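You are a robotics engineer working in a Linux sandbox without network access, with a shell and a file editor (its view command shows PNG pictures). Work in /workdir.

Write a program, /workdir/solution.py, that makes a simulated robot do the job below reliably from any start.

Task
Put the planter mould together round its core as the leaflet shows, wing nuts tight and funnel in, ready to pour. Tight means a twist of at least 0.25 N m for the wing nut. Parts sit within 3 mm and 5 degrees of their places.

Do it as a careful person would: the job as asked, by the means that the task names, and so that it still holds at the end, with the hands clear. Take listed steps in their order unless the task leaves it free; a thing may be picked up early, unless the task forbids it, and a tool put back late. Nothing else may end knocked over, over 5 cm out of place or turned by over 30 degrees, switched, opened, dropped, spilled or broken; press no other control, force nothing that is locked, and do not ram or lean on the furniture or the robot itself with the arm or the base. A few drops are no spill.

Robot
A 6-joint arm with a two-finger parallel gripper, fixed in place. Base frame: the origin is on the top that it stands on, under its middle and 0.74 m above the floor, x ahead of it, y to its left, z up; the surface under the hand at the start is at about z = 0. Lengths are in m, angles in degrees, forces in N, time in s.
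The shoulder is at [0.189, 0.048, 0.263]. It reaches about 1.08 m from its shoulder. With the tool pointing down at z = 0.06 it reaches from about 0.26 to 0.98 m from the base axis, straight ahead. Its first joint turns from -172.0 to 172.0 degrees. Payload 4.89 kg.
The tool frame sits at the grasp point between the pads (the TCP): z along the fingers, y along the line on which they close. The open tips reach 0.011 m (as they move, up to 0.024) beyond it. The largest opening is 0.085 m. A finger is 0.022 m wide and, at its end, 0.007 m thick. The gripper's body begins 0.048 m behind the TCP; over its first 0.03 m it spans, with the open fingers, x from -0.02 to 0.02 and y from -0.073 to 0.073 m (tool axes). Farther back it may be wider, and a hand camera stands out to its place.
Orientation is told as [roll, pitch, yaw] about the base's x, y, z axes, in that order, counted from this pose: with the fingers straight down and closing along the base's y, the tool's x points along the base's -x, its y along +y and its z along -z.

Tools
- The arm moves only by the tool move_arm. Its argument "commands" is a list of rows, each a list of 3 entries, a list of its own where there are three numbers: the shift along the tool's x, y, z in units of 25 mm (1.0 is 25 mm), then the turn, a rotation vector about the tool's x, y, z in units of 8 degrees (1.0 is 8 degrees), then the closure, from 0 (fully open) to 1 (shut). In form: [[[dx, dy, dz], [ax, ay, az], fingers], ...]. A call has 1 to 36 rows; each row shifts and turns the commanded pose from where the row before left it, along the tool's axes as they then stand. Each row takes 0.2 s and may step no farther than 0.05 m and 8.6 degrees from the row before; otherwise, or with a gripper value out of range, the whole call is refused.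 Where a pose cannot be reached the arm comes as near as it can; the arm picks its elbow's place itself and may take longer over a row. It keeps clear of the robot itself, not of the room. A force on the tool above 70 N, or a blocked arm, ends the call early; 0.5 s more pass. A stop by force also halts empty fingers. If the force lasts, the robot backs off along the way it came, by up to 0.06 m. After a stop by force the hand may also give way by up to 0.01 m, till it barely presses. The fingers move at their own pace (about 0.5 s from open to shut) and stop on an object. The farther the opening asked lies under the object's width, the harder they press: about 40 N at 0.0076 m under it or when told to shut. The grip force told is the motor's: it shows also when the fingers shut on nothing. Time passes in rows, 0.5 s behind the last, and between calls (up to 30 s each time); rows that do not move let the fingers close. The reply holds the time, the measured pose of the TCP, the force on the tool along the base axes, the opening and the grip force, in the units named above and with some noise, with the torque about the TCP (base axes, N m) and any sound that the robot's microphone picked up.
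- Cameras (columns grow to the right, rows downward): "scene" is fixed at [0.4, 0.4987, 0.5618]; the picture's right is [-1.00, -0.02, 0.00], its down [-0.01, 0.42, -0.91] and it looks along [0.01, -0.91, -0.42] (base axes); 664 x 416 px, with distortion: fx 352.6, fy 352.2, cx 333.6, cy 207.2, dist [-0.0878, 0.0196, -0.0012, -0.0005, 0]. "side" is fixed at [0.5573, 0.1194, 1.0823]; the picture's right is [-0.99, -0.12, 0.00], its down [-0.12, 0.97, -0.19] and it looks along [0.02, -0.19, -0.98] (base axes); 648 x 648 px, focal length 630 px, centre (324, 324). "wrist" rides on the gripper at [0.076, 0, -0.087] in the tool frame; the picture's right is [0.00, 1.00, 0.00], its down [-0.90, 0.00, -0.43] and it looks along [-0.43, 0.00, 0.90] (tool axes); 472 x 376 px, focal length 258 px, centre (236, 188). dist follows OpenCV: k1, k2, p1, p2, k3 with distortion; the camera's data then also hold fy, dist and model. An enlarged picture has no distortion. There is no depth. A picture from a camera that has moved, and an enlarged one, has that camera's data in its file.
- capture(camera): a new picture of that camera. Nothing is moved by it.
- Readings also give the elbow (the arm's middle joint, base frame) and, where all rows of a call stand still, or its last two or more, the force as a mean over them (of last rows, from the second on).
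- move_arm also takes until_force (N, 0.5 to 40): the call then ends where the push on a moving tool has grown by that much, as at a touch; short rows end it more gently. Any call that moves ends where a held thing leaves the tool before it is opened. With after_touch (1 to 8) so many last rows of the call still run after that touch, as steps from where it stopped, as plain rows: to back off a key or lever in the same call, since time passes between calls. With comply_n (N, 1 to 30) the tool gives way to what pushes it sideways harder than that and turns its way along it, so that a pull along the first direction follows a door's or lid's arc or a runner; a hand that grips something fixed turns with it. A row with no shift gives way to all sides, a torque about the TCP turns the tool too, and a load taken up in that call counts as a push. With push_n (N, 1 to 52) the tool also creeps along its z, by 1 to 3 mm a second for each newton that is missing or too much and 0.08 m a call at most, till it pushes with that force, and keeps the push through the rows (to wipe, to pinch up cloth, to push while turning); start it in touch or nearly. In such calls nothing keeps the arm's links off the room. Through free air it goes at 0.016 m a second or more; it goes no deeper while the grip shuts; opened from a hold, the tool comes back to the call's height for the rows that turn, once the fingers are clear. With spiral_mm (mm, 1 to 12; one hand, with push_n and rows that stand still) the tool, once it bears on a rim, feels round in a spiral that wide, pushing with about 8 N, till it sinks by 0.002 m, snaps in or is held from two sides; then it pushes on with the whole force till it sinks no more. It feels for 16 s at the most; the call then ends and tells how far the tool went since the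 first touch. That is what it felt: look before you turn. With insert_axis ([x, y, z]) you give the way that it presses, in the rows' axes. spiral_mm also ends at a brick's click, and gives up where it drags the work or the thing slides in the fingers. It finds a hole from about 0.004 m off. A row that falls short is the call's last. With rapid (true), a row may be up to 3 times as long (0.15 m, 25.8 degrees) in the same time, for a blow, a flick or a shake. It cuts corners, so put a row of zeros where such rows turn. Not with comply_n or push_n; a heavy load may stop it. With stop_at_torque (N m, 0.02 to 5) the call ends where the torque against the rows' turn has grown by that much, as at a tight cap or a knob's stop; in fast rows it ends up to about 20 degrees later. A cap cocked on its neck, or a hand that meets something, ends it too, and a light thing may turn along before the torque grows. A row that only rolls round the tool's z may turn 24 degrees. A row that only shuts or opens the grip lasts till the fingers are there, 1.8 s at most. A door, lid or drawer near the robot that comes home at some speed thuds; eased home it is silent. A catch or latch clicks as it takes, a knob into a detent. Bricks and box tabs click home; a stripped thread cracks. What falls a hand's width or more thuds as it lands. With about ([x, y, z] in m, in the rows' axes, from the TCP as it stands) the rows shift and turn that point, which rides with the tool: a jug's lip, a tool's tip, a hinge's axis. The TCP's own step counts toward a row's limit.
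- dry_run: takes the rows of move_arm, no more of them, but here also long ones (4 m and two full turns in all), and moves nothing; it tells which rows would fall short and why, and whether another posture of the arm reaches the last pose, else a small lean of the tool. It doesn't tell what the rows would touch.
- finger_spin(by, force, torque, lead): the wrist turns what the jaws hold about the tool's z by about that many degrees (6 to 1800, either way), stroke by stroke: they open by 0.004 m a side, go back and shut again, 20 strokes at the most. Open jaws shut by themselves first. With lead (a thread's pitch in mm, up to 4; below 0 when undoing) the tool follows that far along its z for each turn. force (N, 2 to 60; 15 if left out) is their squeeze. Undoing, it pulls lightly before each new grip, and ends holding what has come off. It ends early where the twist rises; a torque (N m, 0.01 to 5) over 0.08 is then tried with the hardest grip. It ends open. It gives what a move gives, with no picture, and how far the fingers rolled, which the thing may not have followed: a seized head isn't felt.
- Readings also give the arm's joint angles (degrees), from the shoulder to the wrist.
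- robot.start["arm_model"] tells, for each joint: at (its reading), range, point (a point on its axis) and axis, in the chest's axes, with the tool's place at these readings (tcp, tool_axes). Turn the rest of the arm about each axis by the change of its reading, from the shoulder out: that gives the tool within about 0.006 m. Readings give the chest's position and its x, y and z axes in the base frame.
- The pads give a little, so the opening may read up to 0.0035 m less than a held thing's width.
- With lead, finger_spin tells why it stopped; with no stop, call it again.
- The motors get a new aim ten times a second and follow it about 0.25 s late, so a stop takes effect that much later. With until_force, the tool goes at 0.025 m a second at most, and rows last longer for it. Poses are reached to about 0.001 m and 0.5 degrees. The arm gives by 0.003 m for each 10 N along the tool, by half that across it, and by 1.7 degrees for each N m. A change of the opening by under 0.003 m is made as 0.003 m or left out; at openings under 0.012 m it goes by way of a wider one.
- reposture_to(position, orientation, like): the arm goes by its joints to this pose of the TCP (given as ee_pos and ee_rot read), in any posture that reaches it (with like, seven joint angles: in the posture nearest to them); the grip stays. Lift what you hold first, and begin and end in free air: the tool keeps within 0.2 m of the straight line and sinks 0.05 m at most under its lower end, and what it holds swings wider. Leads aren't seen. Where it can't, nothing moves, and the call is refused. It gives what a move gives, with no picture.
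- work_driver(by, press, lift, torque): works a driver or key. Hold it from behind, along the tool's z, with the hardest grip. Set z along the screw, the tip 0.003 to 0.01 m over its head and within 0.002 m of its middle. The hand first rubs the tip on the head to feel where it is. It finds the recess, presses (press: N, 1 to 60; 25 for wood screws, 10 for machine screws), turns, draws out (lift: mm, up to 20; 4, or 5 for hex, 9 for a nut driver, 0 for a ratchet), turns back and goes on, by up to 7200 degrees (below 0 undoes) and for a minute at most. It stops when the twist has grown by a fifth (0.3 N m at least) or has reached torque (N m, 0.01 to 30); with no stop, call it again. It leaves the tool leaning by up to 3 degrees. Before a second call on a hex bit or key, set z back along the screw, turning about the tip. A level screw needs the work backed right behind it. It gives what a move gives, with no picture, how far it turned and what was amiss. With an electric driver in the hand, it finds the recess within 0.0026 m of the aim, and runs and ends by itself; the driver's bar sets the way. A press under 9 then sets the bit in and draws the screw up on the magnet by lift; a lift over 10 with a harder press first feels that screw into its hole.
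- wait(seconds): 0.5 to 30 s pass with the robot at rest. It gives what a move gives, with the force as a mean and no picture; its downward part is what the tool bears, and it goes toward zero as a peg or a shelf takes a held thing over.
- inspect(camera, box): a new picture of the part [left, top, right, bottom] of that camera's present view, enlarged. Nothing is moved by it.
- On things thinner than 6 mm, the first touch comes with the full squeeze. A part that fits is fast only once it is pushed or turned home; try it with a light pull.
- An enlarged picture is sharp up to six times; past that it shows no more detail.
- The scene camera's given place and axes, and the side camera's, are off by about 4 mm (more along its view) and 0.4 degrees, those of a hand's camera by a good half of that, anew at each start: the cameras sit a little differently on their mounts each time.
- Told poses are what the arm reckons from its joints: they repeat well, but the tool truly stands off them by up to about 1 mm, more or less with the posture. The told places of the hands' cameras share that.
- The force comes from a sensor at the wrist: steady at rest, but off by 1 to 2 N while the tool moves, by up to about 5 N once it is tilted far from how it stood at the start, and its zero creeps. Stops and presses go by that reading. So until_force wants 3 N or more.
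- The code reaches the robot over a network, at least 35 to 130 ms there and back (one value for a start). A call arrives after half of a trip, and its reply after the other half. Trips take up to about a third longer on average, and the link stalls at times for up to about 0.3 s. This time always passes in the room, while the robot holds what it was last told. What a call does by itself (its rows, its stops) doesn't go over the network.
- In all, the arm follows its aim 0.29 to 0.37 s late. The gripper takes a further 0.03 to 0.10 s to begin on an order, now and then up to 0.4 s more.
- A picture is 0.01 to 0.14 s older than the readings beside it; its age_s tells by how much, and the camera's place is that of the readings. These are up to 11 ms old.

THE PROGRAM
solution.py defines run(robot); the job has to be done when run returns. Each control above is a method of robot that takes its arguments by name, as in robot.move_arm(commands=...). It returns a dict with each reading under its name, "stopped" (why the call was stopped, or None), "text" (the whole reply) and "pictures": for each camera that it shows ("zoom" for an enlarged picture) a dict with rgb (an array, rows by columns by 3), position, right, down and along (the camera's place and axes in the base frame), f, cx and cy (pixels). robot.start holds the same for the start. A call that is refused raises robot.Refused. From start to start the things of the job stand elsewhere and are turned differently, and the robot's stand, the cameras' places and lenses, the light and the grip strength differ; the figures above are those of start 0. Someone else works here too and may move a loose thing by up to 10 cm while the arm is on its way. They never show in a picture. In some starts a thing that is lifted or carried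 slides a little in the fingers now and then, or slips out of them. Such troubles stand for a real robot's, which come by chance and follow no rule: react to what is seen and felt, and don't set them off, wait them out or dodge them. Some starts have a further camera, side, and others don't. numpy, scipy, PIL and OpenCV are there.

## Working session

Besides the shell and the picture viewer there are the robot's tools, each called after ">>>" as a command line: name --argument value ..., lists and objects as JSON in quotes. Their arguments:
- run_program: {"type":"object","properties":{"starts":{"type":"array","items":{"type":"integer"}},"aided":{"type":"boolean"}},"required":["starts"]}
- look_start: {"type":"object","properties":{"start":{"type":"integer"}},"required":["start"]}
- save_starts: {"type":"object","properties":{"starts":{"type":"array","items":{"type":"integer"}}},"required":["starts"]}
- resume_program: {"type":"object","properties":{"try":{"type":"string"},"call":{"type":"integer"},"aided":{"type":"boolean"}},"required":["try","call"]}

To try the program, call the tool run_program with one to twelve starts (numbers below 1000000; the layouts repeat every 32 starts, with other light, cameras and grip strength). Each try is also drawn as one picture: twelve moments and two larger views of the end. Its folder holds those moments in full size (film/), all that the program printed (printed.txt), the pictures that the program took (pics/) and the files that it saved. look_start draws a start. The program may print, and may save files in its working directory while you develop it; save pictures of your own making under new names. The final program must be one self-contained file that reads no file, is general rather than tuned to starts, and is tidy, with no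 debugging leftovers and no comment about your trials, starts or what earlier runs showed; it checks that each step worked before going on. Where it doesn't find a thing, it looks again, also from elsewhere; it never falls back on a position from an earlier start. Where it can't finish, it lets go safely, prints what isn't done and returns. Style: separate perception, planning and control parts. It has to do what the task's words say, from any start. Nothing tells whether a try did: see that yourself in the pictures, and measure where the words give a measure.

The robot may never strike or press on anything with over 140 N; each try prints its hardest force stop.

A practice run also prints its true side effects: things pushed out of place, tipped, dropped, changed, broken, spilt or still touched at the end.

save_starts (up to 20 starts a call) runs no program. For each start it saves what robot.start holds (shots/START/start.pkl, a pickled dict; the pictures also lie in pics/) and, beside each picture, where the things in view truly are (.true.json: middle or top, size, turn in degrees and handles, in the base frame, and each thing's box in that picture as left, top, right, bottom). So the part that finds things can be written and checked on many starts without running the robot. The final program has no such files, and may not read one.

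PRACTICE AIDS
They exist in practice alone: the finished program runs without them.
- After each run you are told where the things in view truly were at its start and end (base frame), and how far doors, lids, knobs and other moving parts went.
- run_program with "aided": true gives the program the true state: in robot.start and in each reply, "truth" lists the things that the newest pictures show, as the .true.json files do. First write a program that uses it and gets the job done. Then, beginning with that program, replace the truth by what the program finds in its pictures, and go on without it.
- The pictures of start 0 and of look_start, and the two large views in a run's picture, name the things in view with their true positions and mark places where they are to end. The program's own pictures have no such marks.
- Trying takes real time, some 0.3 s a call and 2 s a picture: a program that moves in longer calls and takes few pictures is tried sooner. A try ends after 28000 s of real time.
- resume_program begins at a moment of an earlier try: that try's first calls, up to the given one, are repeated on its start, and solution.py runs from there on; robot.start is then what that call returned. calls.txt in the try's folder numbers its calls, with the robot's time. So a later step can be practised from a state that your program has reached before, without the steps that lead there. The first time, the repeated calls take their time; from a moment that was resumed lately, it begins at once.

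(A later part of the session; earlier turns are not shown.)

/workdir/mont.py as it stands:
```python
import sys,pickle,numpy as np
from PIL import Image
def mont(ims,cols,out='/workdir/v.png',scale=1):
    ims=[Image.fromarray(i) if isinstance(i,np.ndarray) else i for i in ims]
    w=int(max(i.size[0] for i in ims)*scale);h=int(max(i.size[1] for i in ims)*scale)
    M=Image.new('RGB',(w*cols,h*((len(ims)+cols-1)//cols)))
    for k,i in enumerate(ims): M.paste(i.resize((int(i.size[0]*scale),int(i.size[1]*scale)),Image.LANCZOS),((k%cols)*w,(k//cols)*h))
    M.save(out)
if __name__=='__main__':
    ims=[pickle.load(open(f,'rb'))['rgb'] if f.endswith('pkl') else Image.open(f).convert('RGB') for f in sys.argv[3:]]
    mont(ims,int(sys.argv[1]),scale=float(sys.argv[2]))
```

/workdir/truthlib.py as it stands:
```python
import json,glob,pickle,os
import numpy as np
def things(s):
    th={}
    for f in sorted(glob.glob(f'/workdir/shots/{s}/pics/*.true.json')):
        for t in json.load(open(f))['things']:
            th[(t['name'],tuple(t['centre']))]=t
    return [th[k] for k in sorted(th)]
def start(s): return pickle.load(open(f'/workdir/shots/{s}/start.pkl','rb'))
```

```bash
cd /workdir; cat src/c3_world.py; cat dev/logger.py dev/dropper.py whyplan.py ev.sh lg.sh
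```

```text
# ======================================================================================
# Perception: the map of the table and what is known to be on it
# ======================================================================================

class Floor:
    """A grid over the table top that tells what has been in view, what is bare and where something unknown stands."""

    CELL, HALF, CLUTTER_HEIGHT = 0.005, 1.3, 0.06

    def __init__(self):
        steps = np.arange(-self.HALF, self.HALF, self.CELL)
        self.cells = np.stack(np.meshgrid(steps, steps, 0.0), axis=-1)[:, :, 0]
        self.seen, self.bare, self.foreign = np.zeros((3, len(steps), len(steps)), bool)
        self.outline = np.zeros((0, 2))

    def cells_of(self, picture, mask):
        pixels = picture.pixels(self.cells).astype(np.float32)
        return cv2.remap(mask.astype(np.uint8), pixels, None, cv2.INTER_NEAREST) > 0

    def at(self, mask, points):
        column, row = np.clip(np.rint((points[:, :2] + self.HALF) / self.CELL), 0, len(mask) - 1).astype(int).T
        return mask[row, column]

    def near(self, point, radius):
        return np.linalg.norm(self.cells[..., :2] - point[:2], axis=2) < radius

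    def add_bare(self, picture):
        self.seen |= self.cells_of(picture, ~picture.hand_mask)
        self.bare |= self.cells_of(picture, ~widened(~picture.bare | picture.hand_mask, 1))
        self.foreign &= ~self.bare
        solid = cv2.morphologyEx(self.bare.astype(np.uint8), cv2.MORPH_OPEN, np.ones((9, 9))) > 0
        if solid.any():
            self.outline = cv2.convexHull(self.cells[solid, :2].astype(np.float32))[:, 0]

    def add_foreign(self, picture, known):
        """Marks what a picture shows besides the known things; a lone patch on ground once bare is a newcomer."""
        self.foreign &= ~self.cells_of(picture, known & ~picture.hand_mask)
        region = self.region(picture) & ~known
        for blob in blobs_of(picture, region):
            cells = self.cells_of(picture, blob)
            if region[widened(blob, 2)].all() and np.sum(cells & ~self.bare) < 0.2 * cells.sum():
                self.bare &= ~cells
            self.foreign |= cells & ~self.bare

    def inside(self, margin):
        """The cells that lie some way inside the table's outline."""
        mask = np.zeros(self.bare.shape, np.uint8)
        if len(self.outline):
            cv2.fillConvexPoly(mask, np.rint((self.outline + self.HALF) / self.CELL).astype(np.int32), 1)
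        return ~widened(mask == 0, margin / self.CELL)

    def region(self, picture):
        """The pixels in which something on the table may show."""
        cells = self.cells[self.inside(0.012) & self.cells_of(picture, np.ones_like(picture.bare))]
        if len(cells) < 3:
            return np.zeros_like(picture.bare)
        corners = cv2.convexHull(cells[:, :2].astype(np.float32))[:, 0]
        return picture.mask_of(np.c_[corners, np.zeros(len(corners))][None])

    @property
    def occupied(self):
        return cv2.morphologyEx(self.foreign.astype(np.uint8), cv2.MORPH_OPEN, np.ones((3, 3))) > 0

    @property
    def frontier(self):
        """Where the table may go on, though no picture has shown it."""
        return widened(self.inside(0.03), 0.1 / self.CELL) & ~widened(self.seen, 2)

    def densest(self, mask, radius, near):
        """The middle of the largest group of a mask's cells, the nearer the better; None if the mask is all but empty."""
        mask = cv2.morphologyEx(mask.astype(np.uint8), cv2.MORPH_OPEN, np.ones((3, 3))) > 0
        if not mask.any():
            return None
        amount = cv2.blur(mask.astype(np.float32), (int(2 * radius / self.CELL),) * 2)[mask]
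        best = self.cells[mask][np.argmax(np.sqrt(amount) / (0.3 + np.linalg.norm(self.cells[mask] - near, axis=1)))]
        group = self.cells[mask & self.near(best, radius)]
        middle = group.mean(axis=0)
        closest = group[np.argmin(np.linalg.norm(group - middle, axis=1))]
        return middle if np.linalg.norm(closest - middle) < 0.3 * radius else closest

    def clutter(self):
        """Points that fill the room above whatever is unknown."""
        occupied = self.occupied
        top, sides = self.cells[::2, ::2][occupied[::2, ::2]], self.cells[occupied & widened(~occupied, 1)]
        return np.vstack([top + self.CLUTTER_HEIGHT * UP] + [sides + z * UP for z in np.linspace(0.01, self.CLUTTER_HEIGHT, 6)])

    def leaflets(self):
        """Where the leaflet may stand: a straight edge of its width parts bare table from hidden table there."""
        left, top, width, height = cv2.boundingRect(self.bare.astype(np.uint8))
        window = np.s_[top:top + height, left:left + width]
        bare, hidden = (mask[window].astype(np.float32) for mask in (self.bare, self.inside(0.01) & ~self.bare))
        half, found = LEAFLET.mesh.vertices[:, 0].max(), []
        steps = np.arange(-50, 51) * self.CELL
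        for yaw in range(0, 360, 3):
            x, y, _ = apply(turn("z", -yaw), np.stack(np.meshgrid(steps, steps, 0.0), axis=-1)[:, :, 0]).transpose(2, 0, 1)
            along, beside = np.abs(x) < half, np.abs(np.abs(x) - half - 0.012) < 0.012
            front, flanks, edge, back = (mask / mask.sum() for mask in (
                along & (np.abs(y + 0.01) < 0.01), beside & (np.abs(y - 0.012) < 0.012),
                along & (np.abs(y - 0.01) < 0.01), along & (np.abs(y - 0.07) < 0.05)))
            match = cv2.filter2D(bare, -1, 0.35 * front + 0.2 * flanks) + cv2.filter2D(hidden, -1, 0.2 * edge + 0.25 * back)
            _, peak, _, (column, row) = cv2.minMaxLoc(match)
            found.append((peak, shift(*self.cells[window][row, column]) @ turn("z", yaw)))
        poses = [pose for peak, pose in sorted(found, key=lambda entry: -entry[0]) if peak > 0.65]
        return [Part(LEAFLET, pose) for pose in distinct(poses, 0.1, 30, 5)]

    def wall(self, leaflet):
        """The table's edge behind the leaflet, as (normal, offset); it runs square to the longest true edge seen."""
        corners, beyond = cv2.approxPolyDP(self.outline, 0.008, True)[:, 0], ~widened(~self.seen, 4)
        edges = sorted(zip(corners, np.roll(corners, 1, axis=0)),
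                       key=lambda edge: -np.linalg.norm(edge[1] - edge[0]) * self.at(beyond, np.linspace(*edge)).mean())
        skews = [wrap(heading(b - a) - heading(leaflet.pose[:3, 1]), 90) for a, b in edges[:3]]
        normal = (turn("z", next((skew for skew in skews if abs(skew) < 10), 0)) @ leaflet.pose)[:3, 1]
        return normal, np.max(leaflet.points @ normal)


class World:
    """What is known to stand on the table: the leaflet, the plate with what is seated on it, and the loose parts.

    `seated` maps the filled seats to the parts' places on the plate. A part that has been put into the mould is
    `on_trial`, as (seat, place), till it has been seen to sit right. One that has got away is `lost` till it is found.
    """

    def __init__(self):
        self.floor, self.wall = Floor(), (np.array([1.0, 0.0, 0.0]), 9.0)
        self.leaflet, self.plate, self.plate_lost = None, None, True
        self.seated, self.loose, self.on_trial, self.lost = {}, [], None, None

    @property
    def mould(self):
        if self.plate is None:
            return []
        return [self.plate] + [Part(seat.kind, self.plate.pose @ place) for seat, place in self.seated.items()]

    @property
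    def newest(self):
        return self.on_trial and Part(self.on_trial[0].kind, self.plate.pose @ self.on_trial[1])

    @property
    def scattered(self):
        return [part for part in (self.leaflet, *self.loose) if part is not None]

    def things(self, but=None):
        return [part for part in self.scattered + self.mould if part is not but]

    def accept(self, place):
        self.seated[self.on_trial[0]], self.on_trial = place, None

    def loose_of(self, kind):
        return [part for part in self.loose if part.kind is kind]

    def accounts_for(self, kind):
        """Whether the places of all parts of a kind are known."""
        return sum(part.kind is kind for part in (*self.things(), self.newest) if part) >= kind.count

    def forget_loose(self):
        for part in self.loose:
            self.floor.foreign |= self.floor.near(part.centre, 0.02)
        self.loose = []

    def clouds(self, but=None):
        return [self.floor.clutter()] + [part.points for part in (*self.things(but), self.newest, self.lost) if part]

    def locate_mould(self, picture, in_front):
        spread = leeway(1.5, 1.5, 0.5, 0, 0, 0.5)
        self.plate_lost = not locate(self.mould, picture, spread, self.scattered + [in_front] * bool(in_front), about=self.plate.pose)
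        return not self.plate_lost

    def place_leaflet(self, pictures):
        fits = [Fit([part], pictures, leeway(8, 6, 0, 0, 0, 1.5), self.loose)
                for part in ([self.leaflet] if self.leaflet else self.floor.leaflets())]
        if fits:
            self.leaflet = Part(LEAFLET, max(fits, key=lambda fit: fit.count * fit.score ** 2).poses[0])
            self.wall = self.floor.wall(self.leaflet)

    def observe(self, eyes, refit=()):
        """Takes a picture: forgets the parts that are gone from their places, and names what is not yet explained."""
        picture = eyes.wide()
        for part in refit:
            locate([part], picture, play_of(part, 2, 2), self.things(but=part))
        self.floor.add_bare(picture)
        self.loose = [part for part in self.loose if not self._gone(picture, part)]
        self.plate_lost = self.plate_lost or self._gone(picture, self.plate)
        for blob in blobs_of(picture, self.floor.region(picture) & ~hidden_by(picture, self._sure())):
            if np.sum(blob & ~hidden_by(picture, self._sure())) > 0.3 * blob.sum():
                self._identify(eyes, picture, blob)
        self.floor.add_foreign(picture, hidden_by(picture, self._sure()))
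        return picture

    def examine(self, eyes, part):
        """Takes a close look at a part and its neighbours; returns the part as it shows now, or None."""
        if part.stray:
            fit = Fit([part], [eyes.close(part.points)], play_of(part, 1, 1), self.things(but=part))
            if fit.score > 0.75 * part.grade:
                return part
        self.loose.remove(part)
        self.observe(eyes, [other for other in self.loose if np.linalg.norm(other.centre - part.centre) < 0.12 + other.kind.radius])
        return next((other for other in self.loose_of(part.kind) if np.linalg.norm(other.centre - part.centre) < 0.03), None)

    def add_stray(self, part):
        self.loose.append(part)
        self.floor.foreign &= ~self.floor.near(part.centre, part.kind.radius + 0.02)

    def _sure(self):
        return self.scattered if self.plate_lost else self.things()

    def _gone(self, picture, part):
        match = likeness(picture, part, hidden_by(picture, self.things(but=part)))
        return match is not None and match < 0.5

    def _identify(self, eyes, wide, blob):
        pixels = np.argwhere(blob)[:, ::-1]
        picture = eyes.enlarged(pixels, 6 + 0.1 * np.ptp(pixels, axis=0).max())
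        ratio = picture.f / wide.f
        placing = np.c_[ratio * np.eye(2), picture.centre - ratio * wide.centre]
        blob = cv2.warpAffine(widened(blob, 2).astype(np.uint8), placing, tuple(picture.size.tolist())) > 0
        for _ in range(4):
            hidden = hidden_by(picture, self._sure())
            rest = sum(blobs_of(picture, blob & ~hidden), np.zeros_like(blob))
            if not rest.any():
                return
            loaded = self.plate_lost and bool(self.seated)
            part = recognise(picture, rest, hidden, self._sure(), [PLATE] if loaded else KINDS[not self.plate_lost:])
            if part is None or part.grade < (0.25 if loaded else 0.3 if part.kind is NUT else 0.45):
                return
            if part.kind is not PLATE:
                self.loose.append(part)
            elif not self._take_for_plate(part, picture):
                return

    def _take_for_plate(self, part, picture):
        """Takes a part for the plate, the same way round as before, if what is seated on the plate shows on it."""
        former, self.plate = self.plate, part
        if former and gap(former.pose, part.pose)[1] > 90:
            part.pose = part.pose @ turn("z", 180)
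        if not self.locate_mould(picture, self.newest):
            self.plate = former
        return not self.plate_lost
import pickle,time,traceback,sys,resource
from PIL import Image
np.set_printoptions(precision=2,suppress=True,linewidth=200)
LOG=open('log.txt','w'); N=[0]; T0=time.process_time(); SIM=[0.0]; CALLS=[0]
def log(*a): print('%4d %5.0f %4.0f'%(CALLS[0],SIM[0],time.process_time()-T0),*a,file=LOG,flush=True)
_print=print
def print(*a,**k):
    if 'file' in k: return _print(*a,**k)
    _print(*a); log('##',*a)
def dpose(A,B): return np.r_[(B[:3,3]-A[:3,3])*1e3,np.degrees(rotation_vector(B@inverse(A)))]
def where(p):
    r=min(range(len(p.kind.rests)),key=lambda r:angle_between(p.pose[2,:3],p.kind.rests[r][2,:3]))
    return '%s@%.0f,%.0f,%.0f y%.0f r%d'%(p.kind.name[:4],*(p.centre*1e3),heading(p.pose[:3,0]),r)
def snap(name,pic,parts,others=(),extra=None):
    im=pic.rgb.copy()
    try:
        if parts:
            P,n=visible_edges(pic,parts,others)
            if len(P):
                u=pic.pixels(P); d=pic.distance_to_edge(u,n)
                for (x,y),e in zip(np.rint(u).astype(int),d): im[y,x:x+2]=(0,255,0) if e<1.6 else (255,0,255)
    except Exception as x: log('snap',repr(x))
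    N[0]+=1; Image.fromarray(im).save('o%03d_%s.jpg'%(N[0],name),quality=88)
    pickle.dump(dict(png=cv2.imencode('.png',pic.rgb)[1],f=pic.f,centre=pic.centre,told=pic.told,tool=pic.tool,opening=pic.opening,lens=pic.lens.copy(),parts=[(p.kind.name,p.pose) for p in parts],others=[(p.kind.name,p.pose) for p in others],extra=extra),open('o%03d_%s.pkl'%(N[0],name),'wb'))
    return 'o%03d'%N[0]
FITS=[]
_Fit=Fit
class Fit(_Fit):
    def __init__(s,*a,**k):
        _Fit.__init__(s,*a,**k); FITS.append(s)
        if 'lens_spread' in k:
            log('calib %.2f'%s.score,dpose(s.parts[0].pose,s.poses[0]),s.lens_change*1e3)
_locate=locate
def locate(parts,picture,spread,others,about=None):
    FITS.clear(); before=[p.pose for p in parts]; ok=_locate(parts,picture,spread,others,about); who=sys._getframe(1).f_code.co_name.strip('_').replace('look_at_','')
    A=FITS[0].about
    log('  fit',snap(who,picture,parts,others,dict(before=before,spread=spread,about=about)),who,parts[0].kind.name[:4],'/'.join('%.2f'%f.score for f in FITS),'' if ok else 'FAIL',dpose(A,parts[0].pose@inverse(before[0])@A).round(1))
    return ok
_recognise=recognise
def recognise(picture,blob,hidden,others,kinds):
    p=_recognise(picture,blob,hidden,others,kinds); g=p.grade if p else 0
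    c=picture.ground(np.argwhere(blob).mean(0)[::-1],0)
    log('  rec',snap('rec',picture,[p] if p else [],others,dict(blob=np.packbits(blob),hidden=np.packbits(hidden))) if g>0.25 or SAVEALL else '-','%.2f'%g,where(p) if p else 'none at %s'%(None if c is None else (c[:2]*1e3).round()),'like %.2f'%(likeness(picture,p,hidden) or 0) if p else '')
    return p
SAVEALL=False
_stray=recognise_stray
def recognise_stray(witnesses,kind,known,middle):
    p=_stray(witnesses,kind,known,middle)
    log('  STRAY',[snap('stray',w.picture,[p],known,dict(middle=middle,kind=kind.name)) for w in witnesses][0],len(witnesses),'%.2f'%p.grade,where(p),'tilt %.0f'%angle_between(p.pose[:3,2],UP),'middle',(middle*1e3).round())
    return p
def wrapm(cls,name,before=None,after=None):
    f=getattr(cls,name)
    def g(s,*a,**k):
        if before: before(s,*a,**k)
        r=f(s,*a,**k)
        if after: after(s,r,*a,**k)
        return r
    setattr(cls,name,g)
def _read(s,r,reply):
    SIM[0]=reply['time_s']; s.text=reply['text']
wrapm(Arm,'read',after=_read)
def _follow(s,r,poses,**k):
    snd=[l for l in s.text.split('\n') if 'sound' in l.lower() or 'heard' in l or 'microphone' in l]
    if r or k or snd or len(poses)==1 or len(poses)==3: log('   mv',len(poses),k or '','z%.1f'%(s.pose[2,3]*1e3),'off',dpose(s.aim,s.pose).round(1),'F',s.force.round(1),'Tz %.2f'%s.torque[2],'w%.1f'%(s.width*1e3),'q6 %.0f'%s.joints[5],'STOP '+r[:60] if r else '',*snd)
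    if (r or s._miss(s.aim)>2) and not any(x in (r or '') for x in ('left the tool','torque grew','force on the tool changed')): log('   TEXT',' / '.join(l for l in s.text.split('\n') if not l.startswith(('time','ee_','ft_','torque','width','grip_','joint','chest','elbow')))[:400],'q',s.joints.round(),'want',(poses[-1][:3,3]*1e3).round()); pickle.dump(dict(poses=poses,pose=s.pose,joints=s.joints),open('stop%03d.pkl'%CALLS[0],'wb'))
wrapm(Arm,'follow',after=_follow)
def _obs(s,pic,*a,**k):
    log(' observed',snap('wide',pic,s.things(),(),dict(foreign=np.packbits(s.floor.foreign),bare=np.packbits(s.floor.bare))),'eye',(pic.eye*1e3).round(),'lost' if s.plate_lost else '','foreign',s.floor.occupied.sum(),'|',', '.join(where(p) for p in s.loose))
wrapm(World,'observe',after=_obs)
wrapm(World,'place_leaflet',after=lambda s,r,pics: log('leaflet',where(s.leaflet) if s.leaflet else None,'wall %.1f %.3f'%(heading(s.wall[0]),s.wall[1]),[snap('survey',p,s.things()) for p in pics] if not s.plate else ''))
wrapm(Scout,'go_to_see',after=lambda s,r,t,d,**k: log(' see',(t*1e3).round(),d,r,'tilt %.0f'%angle_between(s.arm.pose[:3,2],-UP)))
wrapm(Scout,'sweep',before=lambda s,d,done,everywhere=False,kind=None: None if done() else log('sweep',d,everywhere))
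wrapm(Scout,'stray_at',before=lambda s,k,p,but=None: log(' stray_at',k.name,(p*1e3).round(),'second look' if but else ''))
wrapm(Eyes,'align',after=lambda s,r,*a: log('align',s.arm.offset*1e3,s.mount[:3,3]*1e3))
wrapm(Job,'advance',before=lambda s,seat: log('== ADVANCE',seat.kind.name,'rss',resource.getrusage(resource.RUSAGE_SELF).ru_maxrss//1024))
LAST=[None]
wrapm(Planner,'__init__',before=lambda s,sp,part,*a: LAST.__setitem__(0,part))
def _plan(s,r):
    if r is None:
        log(' plan NONE',s.effort); pickle.dump(dict(cloud=s.space.cloud,wall=s.space.wall,pose=s.start.pose,kind=LAST[0].kind.name,stray=LAST[0].stray,goals=[(g.pose,g.entry,g.tilt) for g in s.goals],spots=[t.pose[:2,3] for t in s.stages[::12][:3]]),open('plan%03d.pkl'%N[0],'wb'))
    else: log(' plan width %.0f slant %.0f tilt %.0f>%.0f'%(r[0].pinch.width*1e3,r[0].slant,*(angle_between((x.pose@r[0].tool)[:3,2],-UP) for x in (s.start,r[1]))),'final' if r[1].grasps is None else 'stage '+where(Part(r[0].kind,r[1].pose)),'effort',s.effort)
wrapm(Planner,'first_transfer',after=_plan)
def _route(s,r,a,b):
    if r is None:
        log(' NO ROUTE',(a[:3,3]*1e3).round(),(b[:3,3]*1e3).round(),getattr(s,'ends',None) and [round(e[1]*1e3,1) for e in s.ends]); pickle.dump(dict(cloud=s.space.cloud,wall=s.space.wall,a=a,b=b,opening=s.opening,load=s.load),open('route%03d.pkl'%CALLS[0],'wb'))
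wrapm(Router,'route',after=_route)
wrapm(Hand,'shove',before=lambda s,p,a,b: log(' SHOVE',where(p),((b-a)[:3,3]*1e3).round()))
wrapm(Hand,'_lower',after=lambda s,r,seat,goal,h,f: log('  lowered',f,dpose(goal,s.part.pose).round(1)))
def _nutlook(s,r,seat):
    f=max(FITS[-6:],key=lambda f:f.score); log('  nut',snap('nut',f.pictures[0],[Part(NUT,f.poses[0])],s.world.things()),sorted(round(f.score,2) for f in FITS[-6:])[::-2].__repr__().replace('np.float64',''),dpose(seat.pose,r@turn('z',-heading(r[:3,0]))).round(1))
wrapm(NutDriver,'_look',after=_nutlook)
wrapm(NutDriver,'_pull_tight',after=lambda s,r,idle: log('  TIGHT',r,'%.2f'%(s.arm.torque[2]-idle)))
class Counting:
    def __init__(s,r): s.r=r; s.start=r.start; s.Refused=r.Refused
    def __getattr__(s,n):
        def f(**k):
            CALLS[0]+=1; return getattr(s.r,n)(**k)
        return f
_run=run
def run(robot):
    try: _run(Counting(robot))
    except Exception:
        log(traceback.format_exc()); _print('CRASH',traceback.format_exc()[-300:])
    log('end','rss',resource.getrusage(resource.RUSAGE_SELF).ru_maxrss//1024)
import os,re
_n=int((re.findall(r'start(\d+)',os.getcwd()) or [0])[-1]); RNG=np.random.default_rng()
ORDER=[FOOT,CORE,SIDE,COLLAR,BAR,NUT,FUNNEL]
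FOCUS=RNG.choice([1,2,2,2,2,3,3,4,5,6]); DROPS={}
log('focus',ORDER[FOCUS].name,os.getcwd())
_insert=Hand.insert
def truth_of(arm,kind):
    t=arm.robot.capture(camera='wrist').get('truth') or []
    return [x for x in t if x['name'].endswith(kind.name)]
def insert(s,seat,place):
    k=ORDER.index(seat.kind); n=DROPS.get(seat.kind,0)
    if n>=(2 if k==FOCUS else 1) or RNG.random()>(0.9 if k==FOCUS else 0.4 if k else 0.15): return _insert(s,seat,place)
    DROPS[seat.kind]=n+1
    high=max(s.OVER_STUDS-place[2,3],seat.entry+0.008); mode=RNG.choice(['way','high','low'])
    goal=s.world.plate.pose@place; back=unit((s.arm.pose[:3,3]-goal[:3,3])*(1,1,0))
    s._carry(shift(*(back*RNG.uniform(0.01,0.08)*(mode=='way')+RNG.normal(0,0.001,3)+UP*(seat.entry+0.008 if mode=='low' else high)))@goal)
    s.arm.grip(s.grasp.pinch.opening); s.arm.go(shift(z=0.05)@s.arm.aim); s.arm.grip(0)
    L=inverse(s.world.plate.pose)
    log('DROPPED',seat.kind.name,mode,[(tuple(int(v) for v in (np.array(t['centre'])*1e3).round()),t.get('tilt')) for t in truth_of(s.arm,seat.kind)],'plate',(s.world.plate.centre*1e3).round())
    if RECORD:
        aim=s.arm.aim; used=[]; names=[]; s.arm.opening=FULL_OPENING
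        for _ in range(3):
            if s.scout.go_to_see(s.world.plate.pose[:3,3]+0.05*UP,0.3,used=used):
                pic=s.eyes.close(apply(s.world.plate.pose,box_corners(np.array([[-.14,-.11,0]]),np.array([[.14,.11,.1]]))[0]),0); used.append(pic.eye)
                T=truth_of(s.arm,seat.kind)
                names.append(snap('drop',pic,[],s.world.things(),dict(kind=seat.kind.name,truth=T,goal=goal,seated=len(s.world.seated),wall=s.world.wall,clutter=s.world.floor.clutter())))
        L=inverse(s.world.plate.pose)
        log('RECORD',seat.kind.name,mode,names,[(tuple(int(v) for v in (apply(L,np.array(t['centre']))*1e3).round()),t.get('tilt')) for t in T])
        s.scout.travel(aim,FULL_OPENING); s.arm.grip(0)
    raise Mishap(f"the {seat.kind.name} slipped out of the fingers")
RECORD=False
Hand.insert=insert
_p=_print
def print(*a,**k):
    if 'file' in k: return _p(*a,**k)
    log('##',*a)
    if not str(a[0]).startswith('Trying'): _p(*a)
exec(open('dev/load.py').read())
import os
from collections import Counter
def load_plan(f):
    s=int(f.split('start')[1].split('/')[0]); d=pickle.load(open(f,'rb')); K=Kinematics(start(s%32))
    sp=Space(K,[d['cloud'][len(PLINTH_POINTS)+len(PLINTH_EDGES):]],d['wall']); part=Part(KIND[d['kind']],d['pose'],stray=d.get('stray',False) or bool(os.environ.get('STRAY')))
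    return sp,part,[Stop(*g) for g in d['goals']],d['spots']
if __name__=='__main__':
  for f in sys.argv[1:]:
    sp,part,goals,spots=load_plan(f); t0=time.time(); pl=Planner(sp,part,goals,spots); r=pl.first_transfer()
    print(f,part.kind.name,(part.centre*1e3).round(),'up',part.pose[2,:3].round(2),'spots',np.round(spots,2).tolist(),'effort',pl.effort,'%.0fs'%(time.time()-t0),'shunned',len(pl.shunned),r and ('ok',r[0].pinch.width,r[0].slant,r[1].grasps is None))
    print('  pick',dict(Counter(why(sp,g,pl.start) for g in pl.start.grasps)))
    print('  goal',dict(Counter(why(sp,g,o) for g in grasps_of(Part(part.kind,part.kind.rests[0])) for o in pl.goals)))
#!/bin/bash
# ev.sh RUN start...: the events of tries
r=$1; shift
for s in "$@"; do echo "=== $s"; grep -E "DROPPED|##|STRAY|plan NONE|NO ROUTE|SHOVE|Traceback" runs/${r}_start$s/log.txt | sed -E 's/^ *([0-9]+) +[0-9]+ +[0-9]+/\1/; s/Trying again: //; s/ +/ /g; s/ plate \[.*//; s/ middle.*//; s/stopped on the way: stopped in row [0-9]+: the held thing left.*/REAL SLIP/' | grep -v "slipped out of the fingers\|is assembled" | cut -c1-125 | awk '{k=$2 $3 $4 $5 $6 $7 $8; if (seen[k]++<3) print}' | head -${N:-22}; done
#!/bin/bash
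# lg.sh run from to [width]: log lines by call number
awk -v a=$2 -v b=$3 '$1>=a && $1<=b' runs/$1/log.txt | sed -E 's/ +/ /g; s/\| .*//; s/stopped in row//; s/the force on the tool changed.*/touch/' | cut -c1-${4:-170}
```

```bash
cd /workdir; cat src/c2_recognition.py; cat t_rests.py t_shove.py plan_all.sh build.py
```

```text
# ======================================================================================
# Perception: telling parts by their colour and outline
# ======================================================================================

def hidden_by(picture, parts):
    """The pixels that the hand, the robot's plinth or some parts take up."""
    mask = picture.hand_mask | widened(picture.mask_of(PLINTH.vertices[None]), 4)
    for part in parts:
        mask |= picture.cover(part)
    return mask


def blobs_of(picture, region, size=14 * MM):
    """The patches in a region that are not bare table and are large enough to be a part, largest first."""
    mask = cv2.morphologyEx((region & ~picture.bare).astype(np.uint8), cv2.MORPH_OPEN, np.ones((2, 2)))
    count, labels, stats, centres = cv2.connectedComponentsWithStats(mask)
    blobs = []
    for label in sorted(range(1, count), key=lambda label: -stats[label, cv2.CC_STAT_AREA]):
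        place = picture.ground(centres[label], 0.0)
        if place is not None and stats[label, cv2.CC_STAT_AREA] > (size * picture.pixels_per_metre(place)) ** 2:
            blobs.append(labels == label)
    return blobs


def evidence(picture, kind, hidden):
    """For each pixel: how much it speaks for a part of this kind, whether it shows, whether it has the kind's colour."""
    own = picture.coloured(kind.colour) & ~hidden
    return np.dstack([0.5 * own + 0.5 * (~picture.bare & ~hidden), ~hidden, own]).astype(np.float32)


def likeness(picture, part, hidden):
    """How well a part's silhouette matches the colours (0 to 1); None if too little of the part shows."""
    inside = picture.silhouette(part)
    around = widened(inside, 8 * MM * picture.pixels_per_metre(part.centre)) & ~inside
    maps = evidence(picture, part.kind, hidden)
    credit, shown, _ = maps[inside].sum(axis=0)
    if shown * picture.contains(picture.pixels(part.points[::5])).mean() <= 0.55 * inside.sum():
        return None
    return credit / (shown + maps[around, 2].sum())


def guesses(picture, kind, blob, hidden):
    """Slides the kind's silhouettes over a blob: (match, part) for each way that it may lie on the table."""
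    pixel = np.argwhere(blob).mean(axis=0)[::-1]
    place = picture.ground(pixel, kind.centre[2])
    if place is None:
        return []
    scale = min(1.0, 28 / (kind.radius * picture.pixels_per_metre(place)))
    size = np.rint(picture.size * scale).astype(int)
    maps = cv2.resize(evidence(picture, kind, hidden | ~widened(blob, 4)), size, interpolation=cv2.INTER_AREA)
    maps[..., 1] = cv2.resize((~hidden).astype(np.float32), size, interpolation=cv2.INTER_AREA)
    seam, found = int(8 * MM * picture.pixels_per_metre(place) * scale) + 1, []
    for rest in range(len(kind.rests)):
        height = apply(kind.rests[rest], kind.centre)[2]
        place = picture.ground(pixel, height)
        for yaw in range(0, kind.span(rest) or 1, 5 if kind.radius > 0.09 else 15):
            inside = picture.silhouette(Part(kind, kind.lying(rest, *place[:2], yaw)), scale)
            if not inside.any() or maps[..., 2].sum() < 0.12 * inside.sum():
                break
            around = widened(inside, seam) & ~inside
            x, y, w, h = cv2.boundingRect((inside | around).astype(np.uint8))
            kernels = [mask[y:y + h, x:x + w].astype(np.float32) for mask in (inside, inside, around)]
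            credit, shown, spill = (cv2.filter2D(maps[..., k], -1, kernels[k], borderType=cv2.BORDER_CONSTANT)
                                    for k in range(3))
            match = credit / (np.maximum(shown, 0.8 * inside.sum()) + spill)
            _, best, _, at = cv2.minMaxLoc(match)
            moved_to = picture.ground(pixel + (np.array(at) - (x + w // 2, y + h // 2)) / scale, height)
            if moved_to is not None:
                found.append((best, Part(kind, kind.lying(rest, *moved_to[:2], yaw))))
    return found


def play_of(part, distance, degrees):
    """The leeway of a loose part."""
    if part.stray:
        return leeway(*[0.6 * distance] * 3, *[0.6 * degrees] * 3)
    if abs(part.pose[2, 2]) > 0.999:
        return leeway(distance, distance, 0.7, 0, 0, degrees if part.kind.period else 0)
    return leeway(distance, distance, 0.7, 1.5, 1.5, degrees)


def recognise(picture, blob, hidden, others, kinds):
    """The part that explains a blob best as it lies on the table; None if none does."""
    found = sorted((guess for kind in kinds for guess in guesses(picture, kind, blob, hidden)), key=lambda g: -g[0])
    tried, fitted = [], []
    for match, part in found:
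        if match < max(0.45, found[0][0] - 0.15) or len(tried) == 8:
            break
        if all(other.kind is not part.kind or gap(other.pose, part.pose)[1] > 20
               or angle_between(other.pose[2, :3], part.pose[2, :3]) > 10 for other in tried):
            tried.append(part)
            fit = Fit([part], [picture], play_of(part, 3, 6), others)
            fitted.append(Part(part.kind, fit.poses[0]))
            fitted[-1].grade = fit.score * (likeness(picture, fitted[-1], hidden) or 0)
    return max(fitted, key=lambda part: part.grade, default=None)


# ======================================================================================
# Perception: finding a part that has come to lie in any attitude
# ======================================================================================

class Witness:
    """What a picture says of each point in space: for (1) or against (-1) a stray part of some kind being there."""

    def __init__(self, picture, kind, known):
        self.picture, (self.depth, nearest) = picture, picture.rendered(known)
        own, expected = picture.coloured(kind.colour), picture.bare & (nearest < 0)
        mute = hidden_by(picture, [])
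        for number, part in enumerate(known):
            shown = nearest == number
            expected |= shown & picture.coloured(part.kind.colour)
            if shown.any() and (part.kind is LEAFLET or part.kind.colour in LOOKALIKES[kind.colour]):
                mute |= widened(shown, 1 + 3 * MM * picture.pixels_per_metre(part.centre))
        self.traces = cv2.morphologyEx((own & ~mute).astype(np.uint8), cv2.MORPH_OPEN, np.ones((3, 3))) > 0
        self.image = cv2.GaussianBlur(self.traces - (expected & ~own & ~mute).astype(np.float32), (0, 0), 2)

    def places(self, region):
        """Roughly where the larger traces in a region are."""
        places = []
        for blob in blobs_of(self.picture, self.traces & region, 8 * MM):
            ray = unit(self.picture.rays(np.argwhere(blob).mean(axis=0)[::-1]))
            distance = min(np.percentile(self.depth[blob].clip(max=9), 25), -self.picture.eye[2] / ray[2])
            places.append(self.picture.eye + (distance - 0.02) * ray)
        return places

    def votes(self, points, pixels):
        column, row = np.moveaxis(np.clip(pixels + 0.5, 0, self.picture.size - 1).astype(int), -1, 0)
        shown = np.sum((points - self.picture.eye) ** 2, axis=-1) < (self.depth[row, column] + 2 * MM) ** 2
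        return np.where(points[..., 2] < -2 * MM, -1, self.image[row, column] * (shown & self.picture.contains(pixels)))

    def merit(self, clouds, cell):
        """For each of some clouds of points, the sum of the votes over its silhouette, which is counted in cells."""
        pixels = self.picture.pixels(clouds)
        cells = np.floor(pixels / (cell * self.picture.pixels_per_metre(clouds[0, 0]))).astype(int) % 32
        cells = cells[..., 0] + 32 * cells[..., 1] + 1024 * np.arange(len(clouds))[:, None]
        votes = self.votes(clouds, pixels)
        return np.sum(votes / np.bincount(cells.ravel())[cells] + 0.3 * np.minimum(votes, 0), axis=1)


def meeting_point(witnesses, place, radius):
    """The middle of the largest group of points near a place that two witnesses agree on; else that place."""
    cell, size = 4 * MM, np.array([60, 60, 45])
    cells = place * (1, 1, 0) + cell * (np.moveaxis(np.indices(size), 0, -1) - size * (0.5, 0.5, 0))
    weights = np.maximum(sum(witness.votes(cells, witness.picture.pixels(cells)) for witness in witnesses) - 1.2, 0)
    if weights.sum() < 3:
        return place
    peak = cells.reshape(-1, 3)[uniform_filter(weights, int(1.5 * radius / cell)).argmax()]
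    weights *= np.linalg.norm(cells - peak, axis=-1) < 1.5 * radius
    return np.tensordot(weights, cells, 3) / weights.sum()


def stray_poses(witnesses, kind, middle):
    """Poses near a point in which a part of the kind covers the most traces and the least else, the best first."""
    random, cell = np.random.default_rng(0), np.sqrt(kind.mesh.area / 280)
    points = surface_points(kind.rough, cell) - kind.centre
    turns, centres, merits = Rotation.random(600, random).as_matrix(), np.tile(middle, (600, 1)), np.zeros(600)
    for spread, keep in zip(np.geomspace(1, 0.12, 10), np.geomspace(900, 100, 10).astype(int)):
        best = np.argsort(-merits)[:keep]
        steps = random.normal(0, spread, (len(best), 10, 6)) * leeway(4, 4, 6, 9, 9, 9) * (np.arange(10) > 0)[:, None]
        turns = Rotation.from_rotvec(steps[..., 3:].reshape(-1, 3)).as_matrix() @ turns[best].repeat(10, axis=0)
        centres = (centres[best, None] + steps[..., :3]).reshape(-1, 3)
        merits = sum(witness.merit(points @ turns.transpose(0, 2, 1) + centres[:, None], cell) for witness in witnesses)
        best = merits.reshape(-1, 10).argmax(axis=1) + np.arange(0, len(merits), 10)
        turns, centres, merits = turns[best], centres[best], merits[best]
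    return [frame(turns[k], centres[k]) @ shift(*-kind.centre) for k in np.argsort(-merits)]


def overlap(part, known):
    """The share of a part that would lie inside the table or the known things."""
    bulk = apply(part.pose, part.kind.bulk)
    inside = [other.kind.rough.encloses(apply(inverse(other.pose), bulk)) for other in known
              if np.linalg.norm(other.centre - part.centre) < other.kind.radius + part.kind.radius]
    return np.any([bulk[:, 2] < 0, *inside], axis=0).mean()


def recognise_stray(witnesses, kind, known, middle):
    """The part of a kind that best explains what the witnesses show round a point."""
    pictures, tried, fitted = [witness.picture for witness in witnesses], [], []
    for pose in map(kind.right_way_up, stray_poses(witnesses, kind, middle)):
        if len(tried) < 16 and not any(kind.alike(pose, other) for other in tried):
            tried.append(pose)
            for spread in (leeway(3, 3, 4, 8, 8, 8), leeway(1, 1, 1.5, 3, 3, 3)):
                fit = Fit([Part(kind, pose)], pictures, spread, known)
                pose = fit.poses[0]
            part = Part(kind, pose, stray=True)
            share = np.mean([colour_share(picture, part, known) for picture in pictures])
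            part.grade = fit.score * min(1.0, 0.5 + share) * np.interp(overlap(part, known), (0.08, 0.2), (1, 0))
            fitted.append(part)
    most = max(part.grade for part in fitted)
    return next(part for part in fitted if part.grade > most - 0.03)
exec(open('t_plan.py').read().split('for s in (map')[0])
rng=np.random.default_rng(1); s=int(sys.argv[1]); K=Kinematics(start(s)); parts,clouds,wall=true_world(things(s)); fl=true_floor(parts,clouds,wall,K)
plate=[p for p in parts if p.kind is PLATE][0]; seats=leaflet_steps()
for i,seat in enumerate(seats):
    if i in (3,4,8): continue
    mould=[plate]+[Part(t.kind,plate.pose@t.pose) for t in seats[:i]]
    sp=Space(K,clouds+[p.points for p in mould],wall); home=[p for p in parts if p.kind is seat.kind][0].centre
    for rest in range(len(seat.kind.rests)):
        out=[]
        for yaw in rng.uniform(0,360,3):
            spots=free_spots(fl,sp,Part(seat.kind,shift(*home)),[]); part=Part(seat.kind,seat.kind.lying(rest,*spots[1],yaw)); txt=''; t0=time.time()
            for n in range(4):
                r=Planner(sp,part,seat.goals(plate),spots).first_transfer()
                if r is None: txt+='NONE'; break
                g,goal=r; txt+='w%.0f:%.0f>%.0f '%(g.pinch.width*1e3,*(angle_between((x.pose@g.tool)[:3,2],-UP) for x in (part,goal))); part.pose=goal.pose
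                if goal.grasps is None: break
            out.append(txt+('(%.0fs)'%(time.time()-t0))*(time.time()-t0>10))
        print(i,seat.kind.name,'rest',rest,'|'.join(out),flush=True)
import sys; F=sys.argv[1:]; sys.argv=sys.argv[:1]
exec(open('whyplan.py').read().split("if __name__")[0])
for f in F:
    s=int(f.split('start')[1].split('/')[0]); d=pickle.load(open(f,'rb')); K=Kinematics(start(s%32))
    sp=Space(K,[d['cloud'][len(PLINTH_POINTS)+len(PLINTH_EDGES):]],d['wall']); part=Part(KIND[d['kind']],d['pose'],stray=True)
    fl=Floor(); fl.outline=np.array([[-1,-1],[1,-1],[1,1],[-1,1]],float)
    t0=time.time(); pl=Planner(sp,part,[Stop(*g) for g in d['goals']],d['spots']); r=pl.first_transfer(); t1=time.time()
    st=shove_of(sp,part,fl)
    print(f,part.kind.name,(part.centre*1e3).round(),'plan',r and (r[0].pinch.width,r[1].grasps is None),'%.0fs'%(t1-t0),'shove',st and ((st[0][:3,3]*1e3).round(),((st[1]-st[0])[:3,3]*1e3).round(),'tilt %.0f'%angle_between(st[0][:3,2],-UP)),'%.0fs'%(time.time()-t1),flush=True)
(timeout 280 python3 t_plan.py $(seq 0 2 31) > o1.txt & timeout 280 python3 t_plan.py $(seq 1 2 31) > o2.txt; wait); sort -n o1.txt o2.txt | awk 'NF>2' | tr -d "'"; cat o1.txt o2.txt | wc -l
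import glob,sys
src=''.join(open(f).read() for f in sorted(glob.glob('/workdir/src/*.py')))
for f in sys.argv[1:]: src+='\n\n'+open(f).read()
open('/workdir/solution.py','w').write(src); compile(src,'solution.py','exec'); print(src.count('\n'),'lines')
```

```bash
cd /workdir; cat dev/common.py dev/load.py; cat t_plan.py; timeout 500 python3 whyplan.py runs/025_start62/plan160.pkl runs/025_start36/plan134.pkl
```

```text
import sys,pickle,glob,time
sys.path.insert(0,'/workdir')
from mont import mont
from truthlib import *
NAME={'clamping plate':'PLATE','foot piece':'FOOT','core':'CORE','side piece':'SIDE','collar':'COLLAR','clamp bar':'BAR','wing nut':'NUT','sprue funnel':'FUNNEL'}
def true_pose(t):
    k=globals()[NAME[t['name']]]; c=np.array(t['centre'],float)
    if k is SIDE:
        R=turn('z',t['yaw']+45); return k,frame(R[:3,:3],c-apply(R,np.array([32.6-SIDE_RADIUS,0,33])*MM))
    if k is NUT: return k,k.lying(1,c[0],c[1],t['yaw'])
    if k is FUNNEL and t['tilt']>30: return k,None
    return k,k.lying(0,c[0],c[1],t['yaw'])
def true_world(th):
    parts=[];clouds=[];wall=(np.array([1.,0,0]),5.)
    for t in th:
        c=np.array(t['centre'],float)
        if t['name'] in NAME:
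            k,p=true_pose(t)
            if p is None: p=k.lying(1,c[0],c[1],t['yaw'])
            parts.append(Part(k,p))
        elif t['name']=='leaflet':
            T=shift(c[0],c[1])@turn('z',t['yaw'])
            m=Mesh([sweep(np.array([[(x,-96.5,0),(x,57,265),(x,96,0)] for x in(-210,210)])*MM,False)])
            clouds.append(apply(T,surface_points(m,0.008))); n=T[:3,1]; wall=(n,n@apply(T,np.array([0,0.105,0])))
        elif abs(t['foot_top_z'][0])<0.01:
            s=np.array(t['size'])*500
            clouds.append(apply(shift(c[0],c[1])@turn('z',t['yaw']),surface_points(Mesh([slab(rectangle(s[0],s[1]),0,2*s[2])]),0.006)))
    return parts,clouds,wall
def true_spots(space,parts,near):
    g=np.stack(np.meshgrid(np.arange(-1,1,.02),np.arange(-1,1,.02)),-1).reshape(-1,2)
    r=np.linalg.norm(g-space.kinematics.base[:2],axis=1); g=g[(r>.38)&(r<.72)]
    hull=cv2.convexHull(np.array([p.centre[:2] for p in parts],np.float32))
    g=g[[cv2.pointPolygonTest(hull,tuple(map(float,x)),True)>-0.06 for x in g]]
    d=cKDTree(space.cloud[:,:2]).query(g)[0]; sc=np.minimum(d,0.16)-0.1*np.linalg.norm(g-near[:2],axis=1); out=[]
    for i in np.argsort(-sc):
        if d[i]>0.06 and all(np.linalg.norm(g[i]-o)>0.1 for o in out): out.append(g[i])
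    return out[:3]
def parts_of_room(sp,joints,opening,load=None):
    tool,links=sp.kinematics.chain(joints); corners=apply(tool,box_corners(*hand_boxes(opening))); n,o=sp.wall; s,e,r=(c[2:] for c in links)
    h=distances_to_hand(apply(inverse(tool),sp.cloud),opening)
    d=dict(fing=h[:2].min()+0.003,hand=h[2:].min(),htab=corners[2:,:,2].min(),hwall=o-(corners@n).max(),links=distance_to_links(sp.sparse,s,e,r+Space.ELBOW_ROOM).min(),plinth=distance_to_links(PLINTH_POINTS,s,e,r+.003),ltab=np.min(np.minimum(s[:,2],e[:,2])-r),lwall=np.min(o-np.maximum(s@n,e@n)-r),
      self=distance_to_links(corners.reshape(-1,3),*(c[:5] for c in links)).min()-.005,self2=distance_to_links(np.array([s[-1],e[-1]]),*(c[:4] for c in links)).min()-.055,
      pole=float(sp.kinematics.swing(joints[1])[0]<=joints[0]<=sp.kinematics.swing(joints[1])[1]))
    if load is not None: d['load']=sp.tree.query(apply(tool,load))[0].min()
    k=min(d,key=d.get); return k,d[k]
def why(sp,g,stop):
    tool=stop.pose@g.tool; h=apply(tool,box_corners(*hand_boxes(g.pinch.opening)))[...,2]
    if h[2:].min()<.004: return 'table'
    for i,p in enumerate([tool,shift(z=stop.entry+.008)@tool,backed_off(tool,.02),backed_off(tool,.055)]):
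        q=sp.kinematics.solve(p,6)
        if q is None: return 'ik%d'%i
        k,v=parts_of_room(sp,q,g.pinch.opening)
        if v<.004: return k+str(i)
    return 'ok' if g.fits else 'fits'
import glob as _g
for _f in sorted(_g.glob('/workdir/src/*.py')): exec(compile(open(_f).read(),_f,'exec'))
exec(open('/workdir/dev/common.py').read())
np.set_printoptions(precision=2,suppress=True,linewidth=170)
def overlay(pic,parts,others=(),hand=False):
    im=pic.rgb.copy()
    if parts:
        P,n=visible_edges(pic,parts,others); u=pic.pixels(P); d=pic.distance_to_edge(u,n)
        for (x,y),e in zip(np.rint(u).astype(int),d): im[y:y+2,x:x+2]=(0,255,0) if e<1.6 else (255,0,255)
    if hand:
        m=pic.hand_mask.astype(np.uint8); im[(m-cv2.erode(m,np.ones((3,3))))>0]=(255,255,0)
    return im
def dpose(A,B):
    return np.r_[(B[:3,3]-A[:3,3])*1e3,np.degrees(rotation_vector(B@inverse(A)))]
KIND={k.name:k for k in KINDS+[LEAFLET]}
def reload_pic(f,lens=None):
    d=pickle.load(open(f,'rb')); T=d['told']
    if 'png' in d: d['rgb']=cv2.imdecode(d['png'],1)
    p=Picture(dict(rgb=d['rgb'],f=d['f'],cx=d['centre'][0]+.5,cy=d['centre'][1]+.5,right=T[:3,0],down=T[:3,1],along=T[:3,2],position=T[:3,3]),d['lens'].copy() if lens is None else lens,inverse(d['tool'])@T,d['opening'])
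    p.extra=d.get('extra')
    return p,[Part(KIND[n],P) for n,P in d.get('parts',[])],[Part(KIND[n],P) for n,P in d.get('others',[])]
exec(open('dev/load.py').read())
from collections import Counter
def true_floor(parts,clouds,wall,K):
    fl=Floor(); pts=np.array([p.centre[:2] for p in parts],np.float32); hull=cv2.convexHull(pts)[:,0]
    fl.outline=hull; ins=widened(fl.inside(0),0.1/fl.CELL); fl.outline=cv2.convexHull(fl.cells[ins,:2].astype(np.float32))[:,0]; fl.bare=ins; return fl
for s in (map(int,sys.argv[1:]) if sys.argv[1:] else range(32)):
    K=Kinematics(start(s)); parts,clouds,wall=true_world(things(s)); fl=true_floor(parts,clouds,wall,K)
    plate=[p for p in parts if p.kind is PLATE][0]; out=[]; t0=time.time(); placed=[]
    for seat in leaflet_steps():
            c=[p for p in parts if p.kind is seat.kind and p not in placed]
            if not c: out.append('none'); continue
            txt=''; part=c[0]
            for n in range(4):
                sp=Space(K,clouds+[p.points for p in parts if p is not part],wall); spots=free_spots(fl,sp,part,[])
                t1=time.time(); pl=Planner(sp,part,seat.goals(plate),spots); r=pl.first_transfer()
                if time.time()-t1>6: txt+='slow%.0f '%(time.time()-t1)
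                if r is None:
                    txt+='FAIL(%s q%d sh%d spots%d) %s %s'%((part.centre[:2]*1e3).round(),pl.effort,len(pl.shunned),len(spots),dict(Counter(why(sp,g,pl.start) for g in pl.start.grasps)),dict(Counter(why(sp,g,o) for g in grasps_of(Part(part.kind,part.kind.rests[0])) for o in pl.goals))); part.pose=seat.goals(plate)[0].pose; break
                g,goal=r; a=part.pose@g.tool; b=goal.pose@g.tool
                ta,tb=angle_between(a[:3,2],-UP),angle_between(b[:3,2],-UP)
                if goal.grasps is not None or ta>(31 if seat.kind is NUT else 21) or g.pinch.cost>30 or b[2,0]<-.3: txt+='%.0f>%.0f%s%s%s '%(ta,tb,'*'*(g.pinch.cost>30),'v'*int(b[2,0]<-.3),'s'*(goal.grasps is not None))
                part.pose=goal.pose
                if goal.grasps is None: break
            placed.append(part)
            if txt: out.append(seat.kind.name[:4]+':'+txt)
    print(s,'%.0fs'%(time.time()-t0),'|'.join(out),flush=True)
runs/025_start62/plan160.pkl wing nut [ 514. -710.    8.] up [ 0.25  0.96 -0.11] spots [[-0.06, -0.7], [0.5, -0.06], [0.34, -0.38]] effort 166 0s shunned 0 None
  pick {'table': 118, 'links0': 168, 'hand0': 134, 'ik0': 286, 'hand1': 4, 'ok': 14, 'ik3': 4, 'ik2': 4}
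  goal {'ok': 8944, 'pole3': 258, 'pole1': 42, 'hand0': 96, 'ik0': 746, 'self0': 72, 'pole2': 96, 'ik3': 12, 'self2': 6}
runs/025_start36/plan134.pkl wing nut [ 378. -745.    7.] up [ 0.27  0.95 -0.12] spots [[-0.06, -0.7], [0.34, -0.38], [0.1, -0.74]] effort 298 0s shunned 0 None
  pick {'table': 126, 'links0': 87, 'hand0': 8, 'links3': 1, 'ok': 482, 'hand3': 1, 'ik3': 6, 'ik2': 6, 'ik0': 13, 'links2': 1, 'hand2': 1}
  goal {'ik0': 658, 'ok': 6308, 'hand0': 108, 'ik3': 50, 'pole0': 2728, 'self0': 72, 'pole1': 36, 'self2': 18, 'pole3': 160, 'pole2': 112, 'self3': 12, 'ik2': 10}
```

```bash
cd /workdir; N=30 bash ev.sh 025 62 36 51 37; ls runs/025_start62/*.pkl | grep plan; ls runs/025_start36/*.pkl | grep plan
```

```text
=== 62
128 DROPPED side piece low [((169, -445, 22), 90), ((398, -871, 33), 0), ((271, -849, 33), 0), ((315, -747, 33), 0)]
137 ## the side piece does not sit in its place.
155 STRAY o059 4 0.90 side@168,-445,22 y107 r1 tilt 90
211 DROPPED side piece high [((208, -399, 13), 90), ((398, -871, 33), 0), ((271, -849, 33), 0), ((315, -747, 33), 0)]
221 ## the side piece does not sit in its place.
237 ## the hand met something on its way to the side piece.
269 ## the side piece is not where it was seen.
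568 plan NONE 166
570 plan NONE 0
584 plan NONE 166
586 plan NONE 0
600 plan NONE 166
602 plan NONE 0
708 plan NONE 168
712 plan NONE 162
729 ## Stopped: too many attempts failed. Not in place: wing nut, funnel.
=== 36
102 DROPPED core low [((174, -532, 69), 0)]
121 DROPPED side piece way [((77, -864, 33), 0), ((246, -801, 33), 0), ((150, -689, 33), 0), ((431, -860, 33), 0)]
139 DROPPED side piece high [((77, -864, 33), 0), ((246, -801, 33), 0), ((105, -582, 35), 86), ((431, -860, 33), 0)]
148 ## the side piece does not sit in its place.
159 STRAY o057 4 0.92 side@106,-581,33 y-106 r1 tilt 86
490 plan NONE 267
492 plan NONE 0
507 plan NONE 298
510 plan NONE 0
523 plan NONE 303
525 plan NONE 0
548 ## the fingers did not close on the wing nut as planned.
567 ## the fingers did not close on the wing nut as planned.
584 ## the fingers did not close on the wing nut as planned.
587 plan NONE 233
603 plan NONE 232
652 ## the wing nut is not on its stud.
666 STRAY o175 4 0.70 wing@41,-564,10 y88 r0 tilt 0
666 plan NONE 108
679 plan NONE 324
681 plan NONE 120
693 plan NONE 324
695 plan NONE 120
708 plan NONE 324
708 ## Stopped: too many attempts failed. Not in place: wing nut, funnel.
=== 51
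107 DROPPED core low [((150, -382, 69), 0)]
151 DROPPED side piece high [((146, -415, 58), 0), ((118, -377, 58), 0), ((425, -581, 33), 0), ((508, -648, 33), 0)]
222 DROPPED collar high [((287, -287, 24), 171)]
231 ## the collar does not sit in its place.
245 STRAY o089 4 0.98 coll@287,-289,24 y33 r0 tilt 9
427 DROPPED wing nut high [((193, -275, 12), 0), ((200, -446, 133), 0)]
440 ## the wing nut is not on its stud.
448 plan NONE 171
450 plan NONE 67
464 plan NONE 171
466 plan NONE 67
482 plan NONE 171
484 plan NONE 63
501 plan NONE 67
524 ## the hand met something on its way to the wing nut.
533 ## the hand met something on its way to the wing nut.
546 ## the hand met something on its way to the wing nut.
675 DROPPED funnel way [((284, -242, 24), 180)]
683 plan NONE 85
685 plan NONE 85
702 plan NONE 85
719 plan NONE 101
721 plan NONE 101
740 plan NONE 100
742 plan NONE 100
759 plan NONE 100
855 ## Stopped: too many attempts failed. Not in place: funnel.
=== 37
85 DROPPED core way [((222, -441, 38), 109)]
95 ## the core does not sit in its place.
109 STRAY o039 4 0.90 core@222,-440,38 y51 r0 tilt 109
111 plan NONE 17
129 STRAY o044 4 0.90 core@221,-440,37 y-56 r1 tilt 109
131 plan NONE 151
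149 STRAY o049 4 0.30 core@237,-449,31 y135 r1 tilt 145
157 STRAY o053 4 0.91 core@222,-440,38 y46 r0 tilt 109
159 plan NONE 20
179 STRAY o058 4 0.29 core@237,-448,31 y112 r1 tilt 144
187 STRAY o062 4 0.20 core@232,-453,30 y-43 r1 tilt 156
201 STRAY o068 4 0.00 core@120,-389,25 y-126 r0 tilt 20
209 STRAY o072 4 0.00 core@-8,-460,-27 y75 r0 tilt 11
232 STRAY o079 4 0.28 core@236,-450,31 y132 r1 tilt 150
240 STRAY o083 4 0.00 core@187,-332,-31 y101 r0 tilt 1
248 STRAY o087 4 0.00 core@126,-387,-3 y-58 r0 tilt 17
runs/025_start62/plan160.pkl
runs/025_start62/plan165.pkl
runs/025_start62/plan170.pkl
runs/025_start62/plan175.pkl
runs/025_start62/plan180.pkl
runs/025_start62/plan185.pkl
runs/025_start62/plan187.pkl
runs/025_start62/plan192.pkl
runs/025_start62/plan197.pkl
runs/025_start62/plan202.pkl
runs/025_start62/plan207.pkl
runs/025_start36/plan129.pkl
runs/025_start36/plan134.pkl
runs/025_start36/plan138.pkl
runs/025_start36/plan155.pkl
runs/025_start36/plan159.pkl
runs/025_start36/plan178.pkl
runs/025_start36/plan182.pkl
runs/025_start36/plan186.pkl
runs/025_start36/plan190.pkl
```

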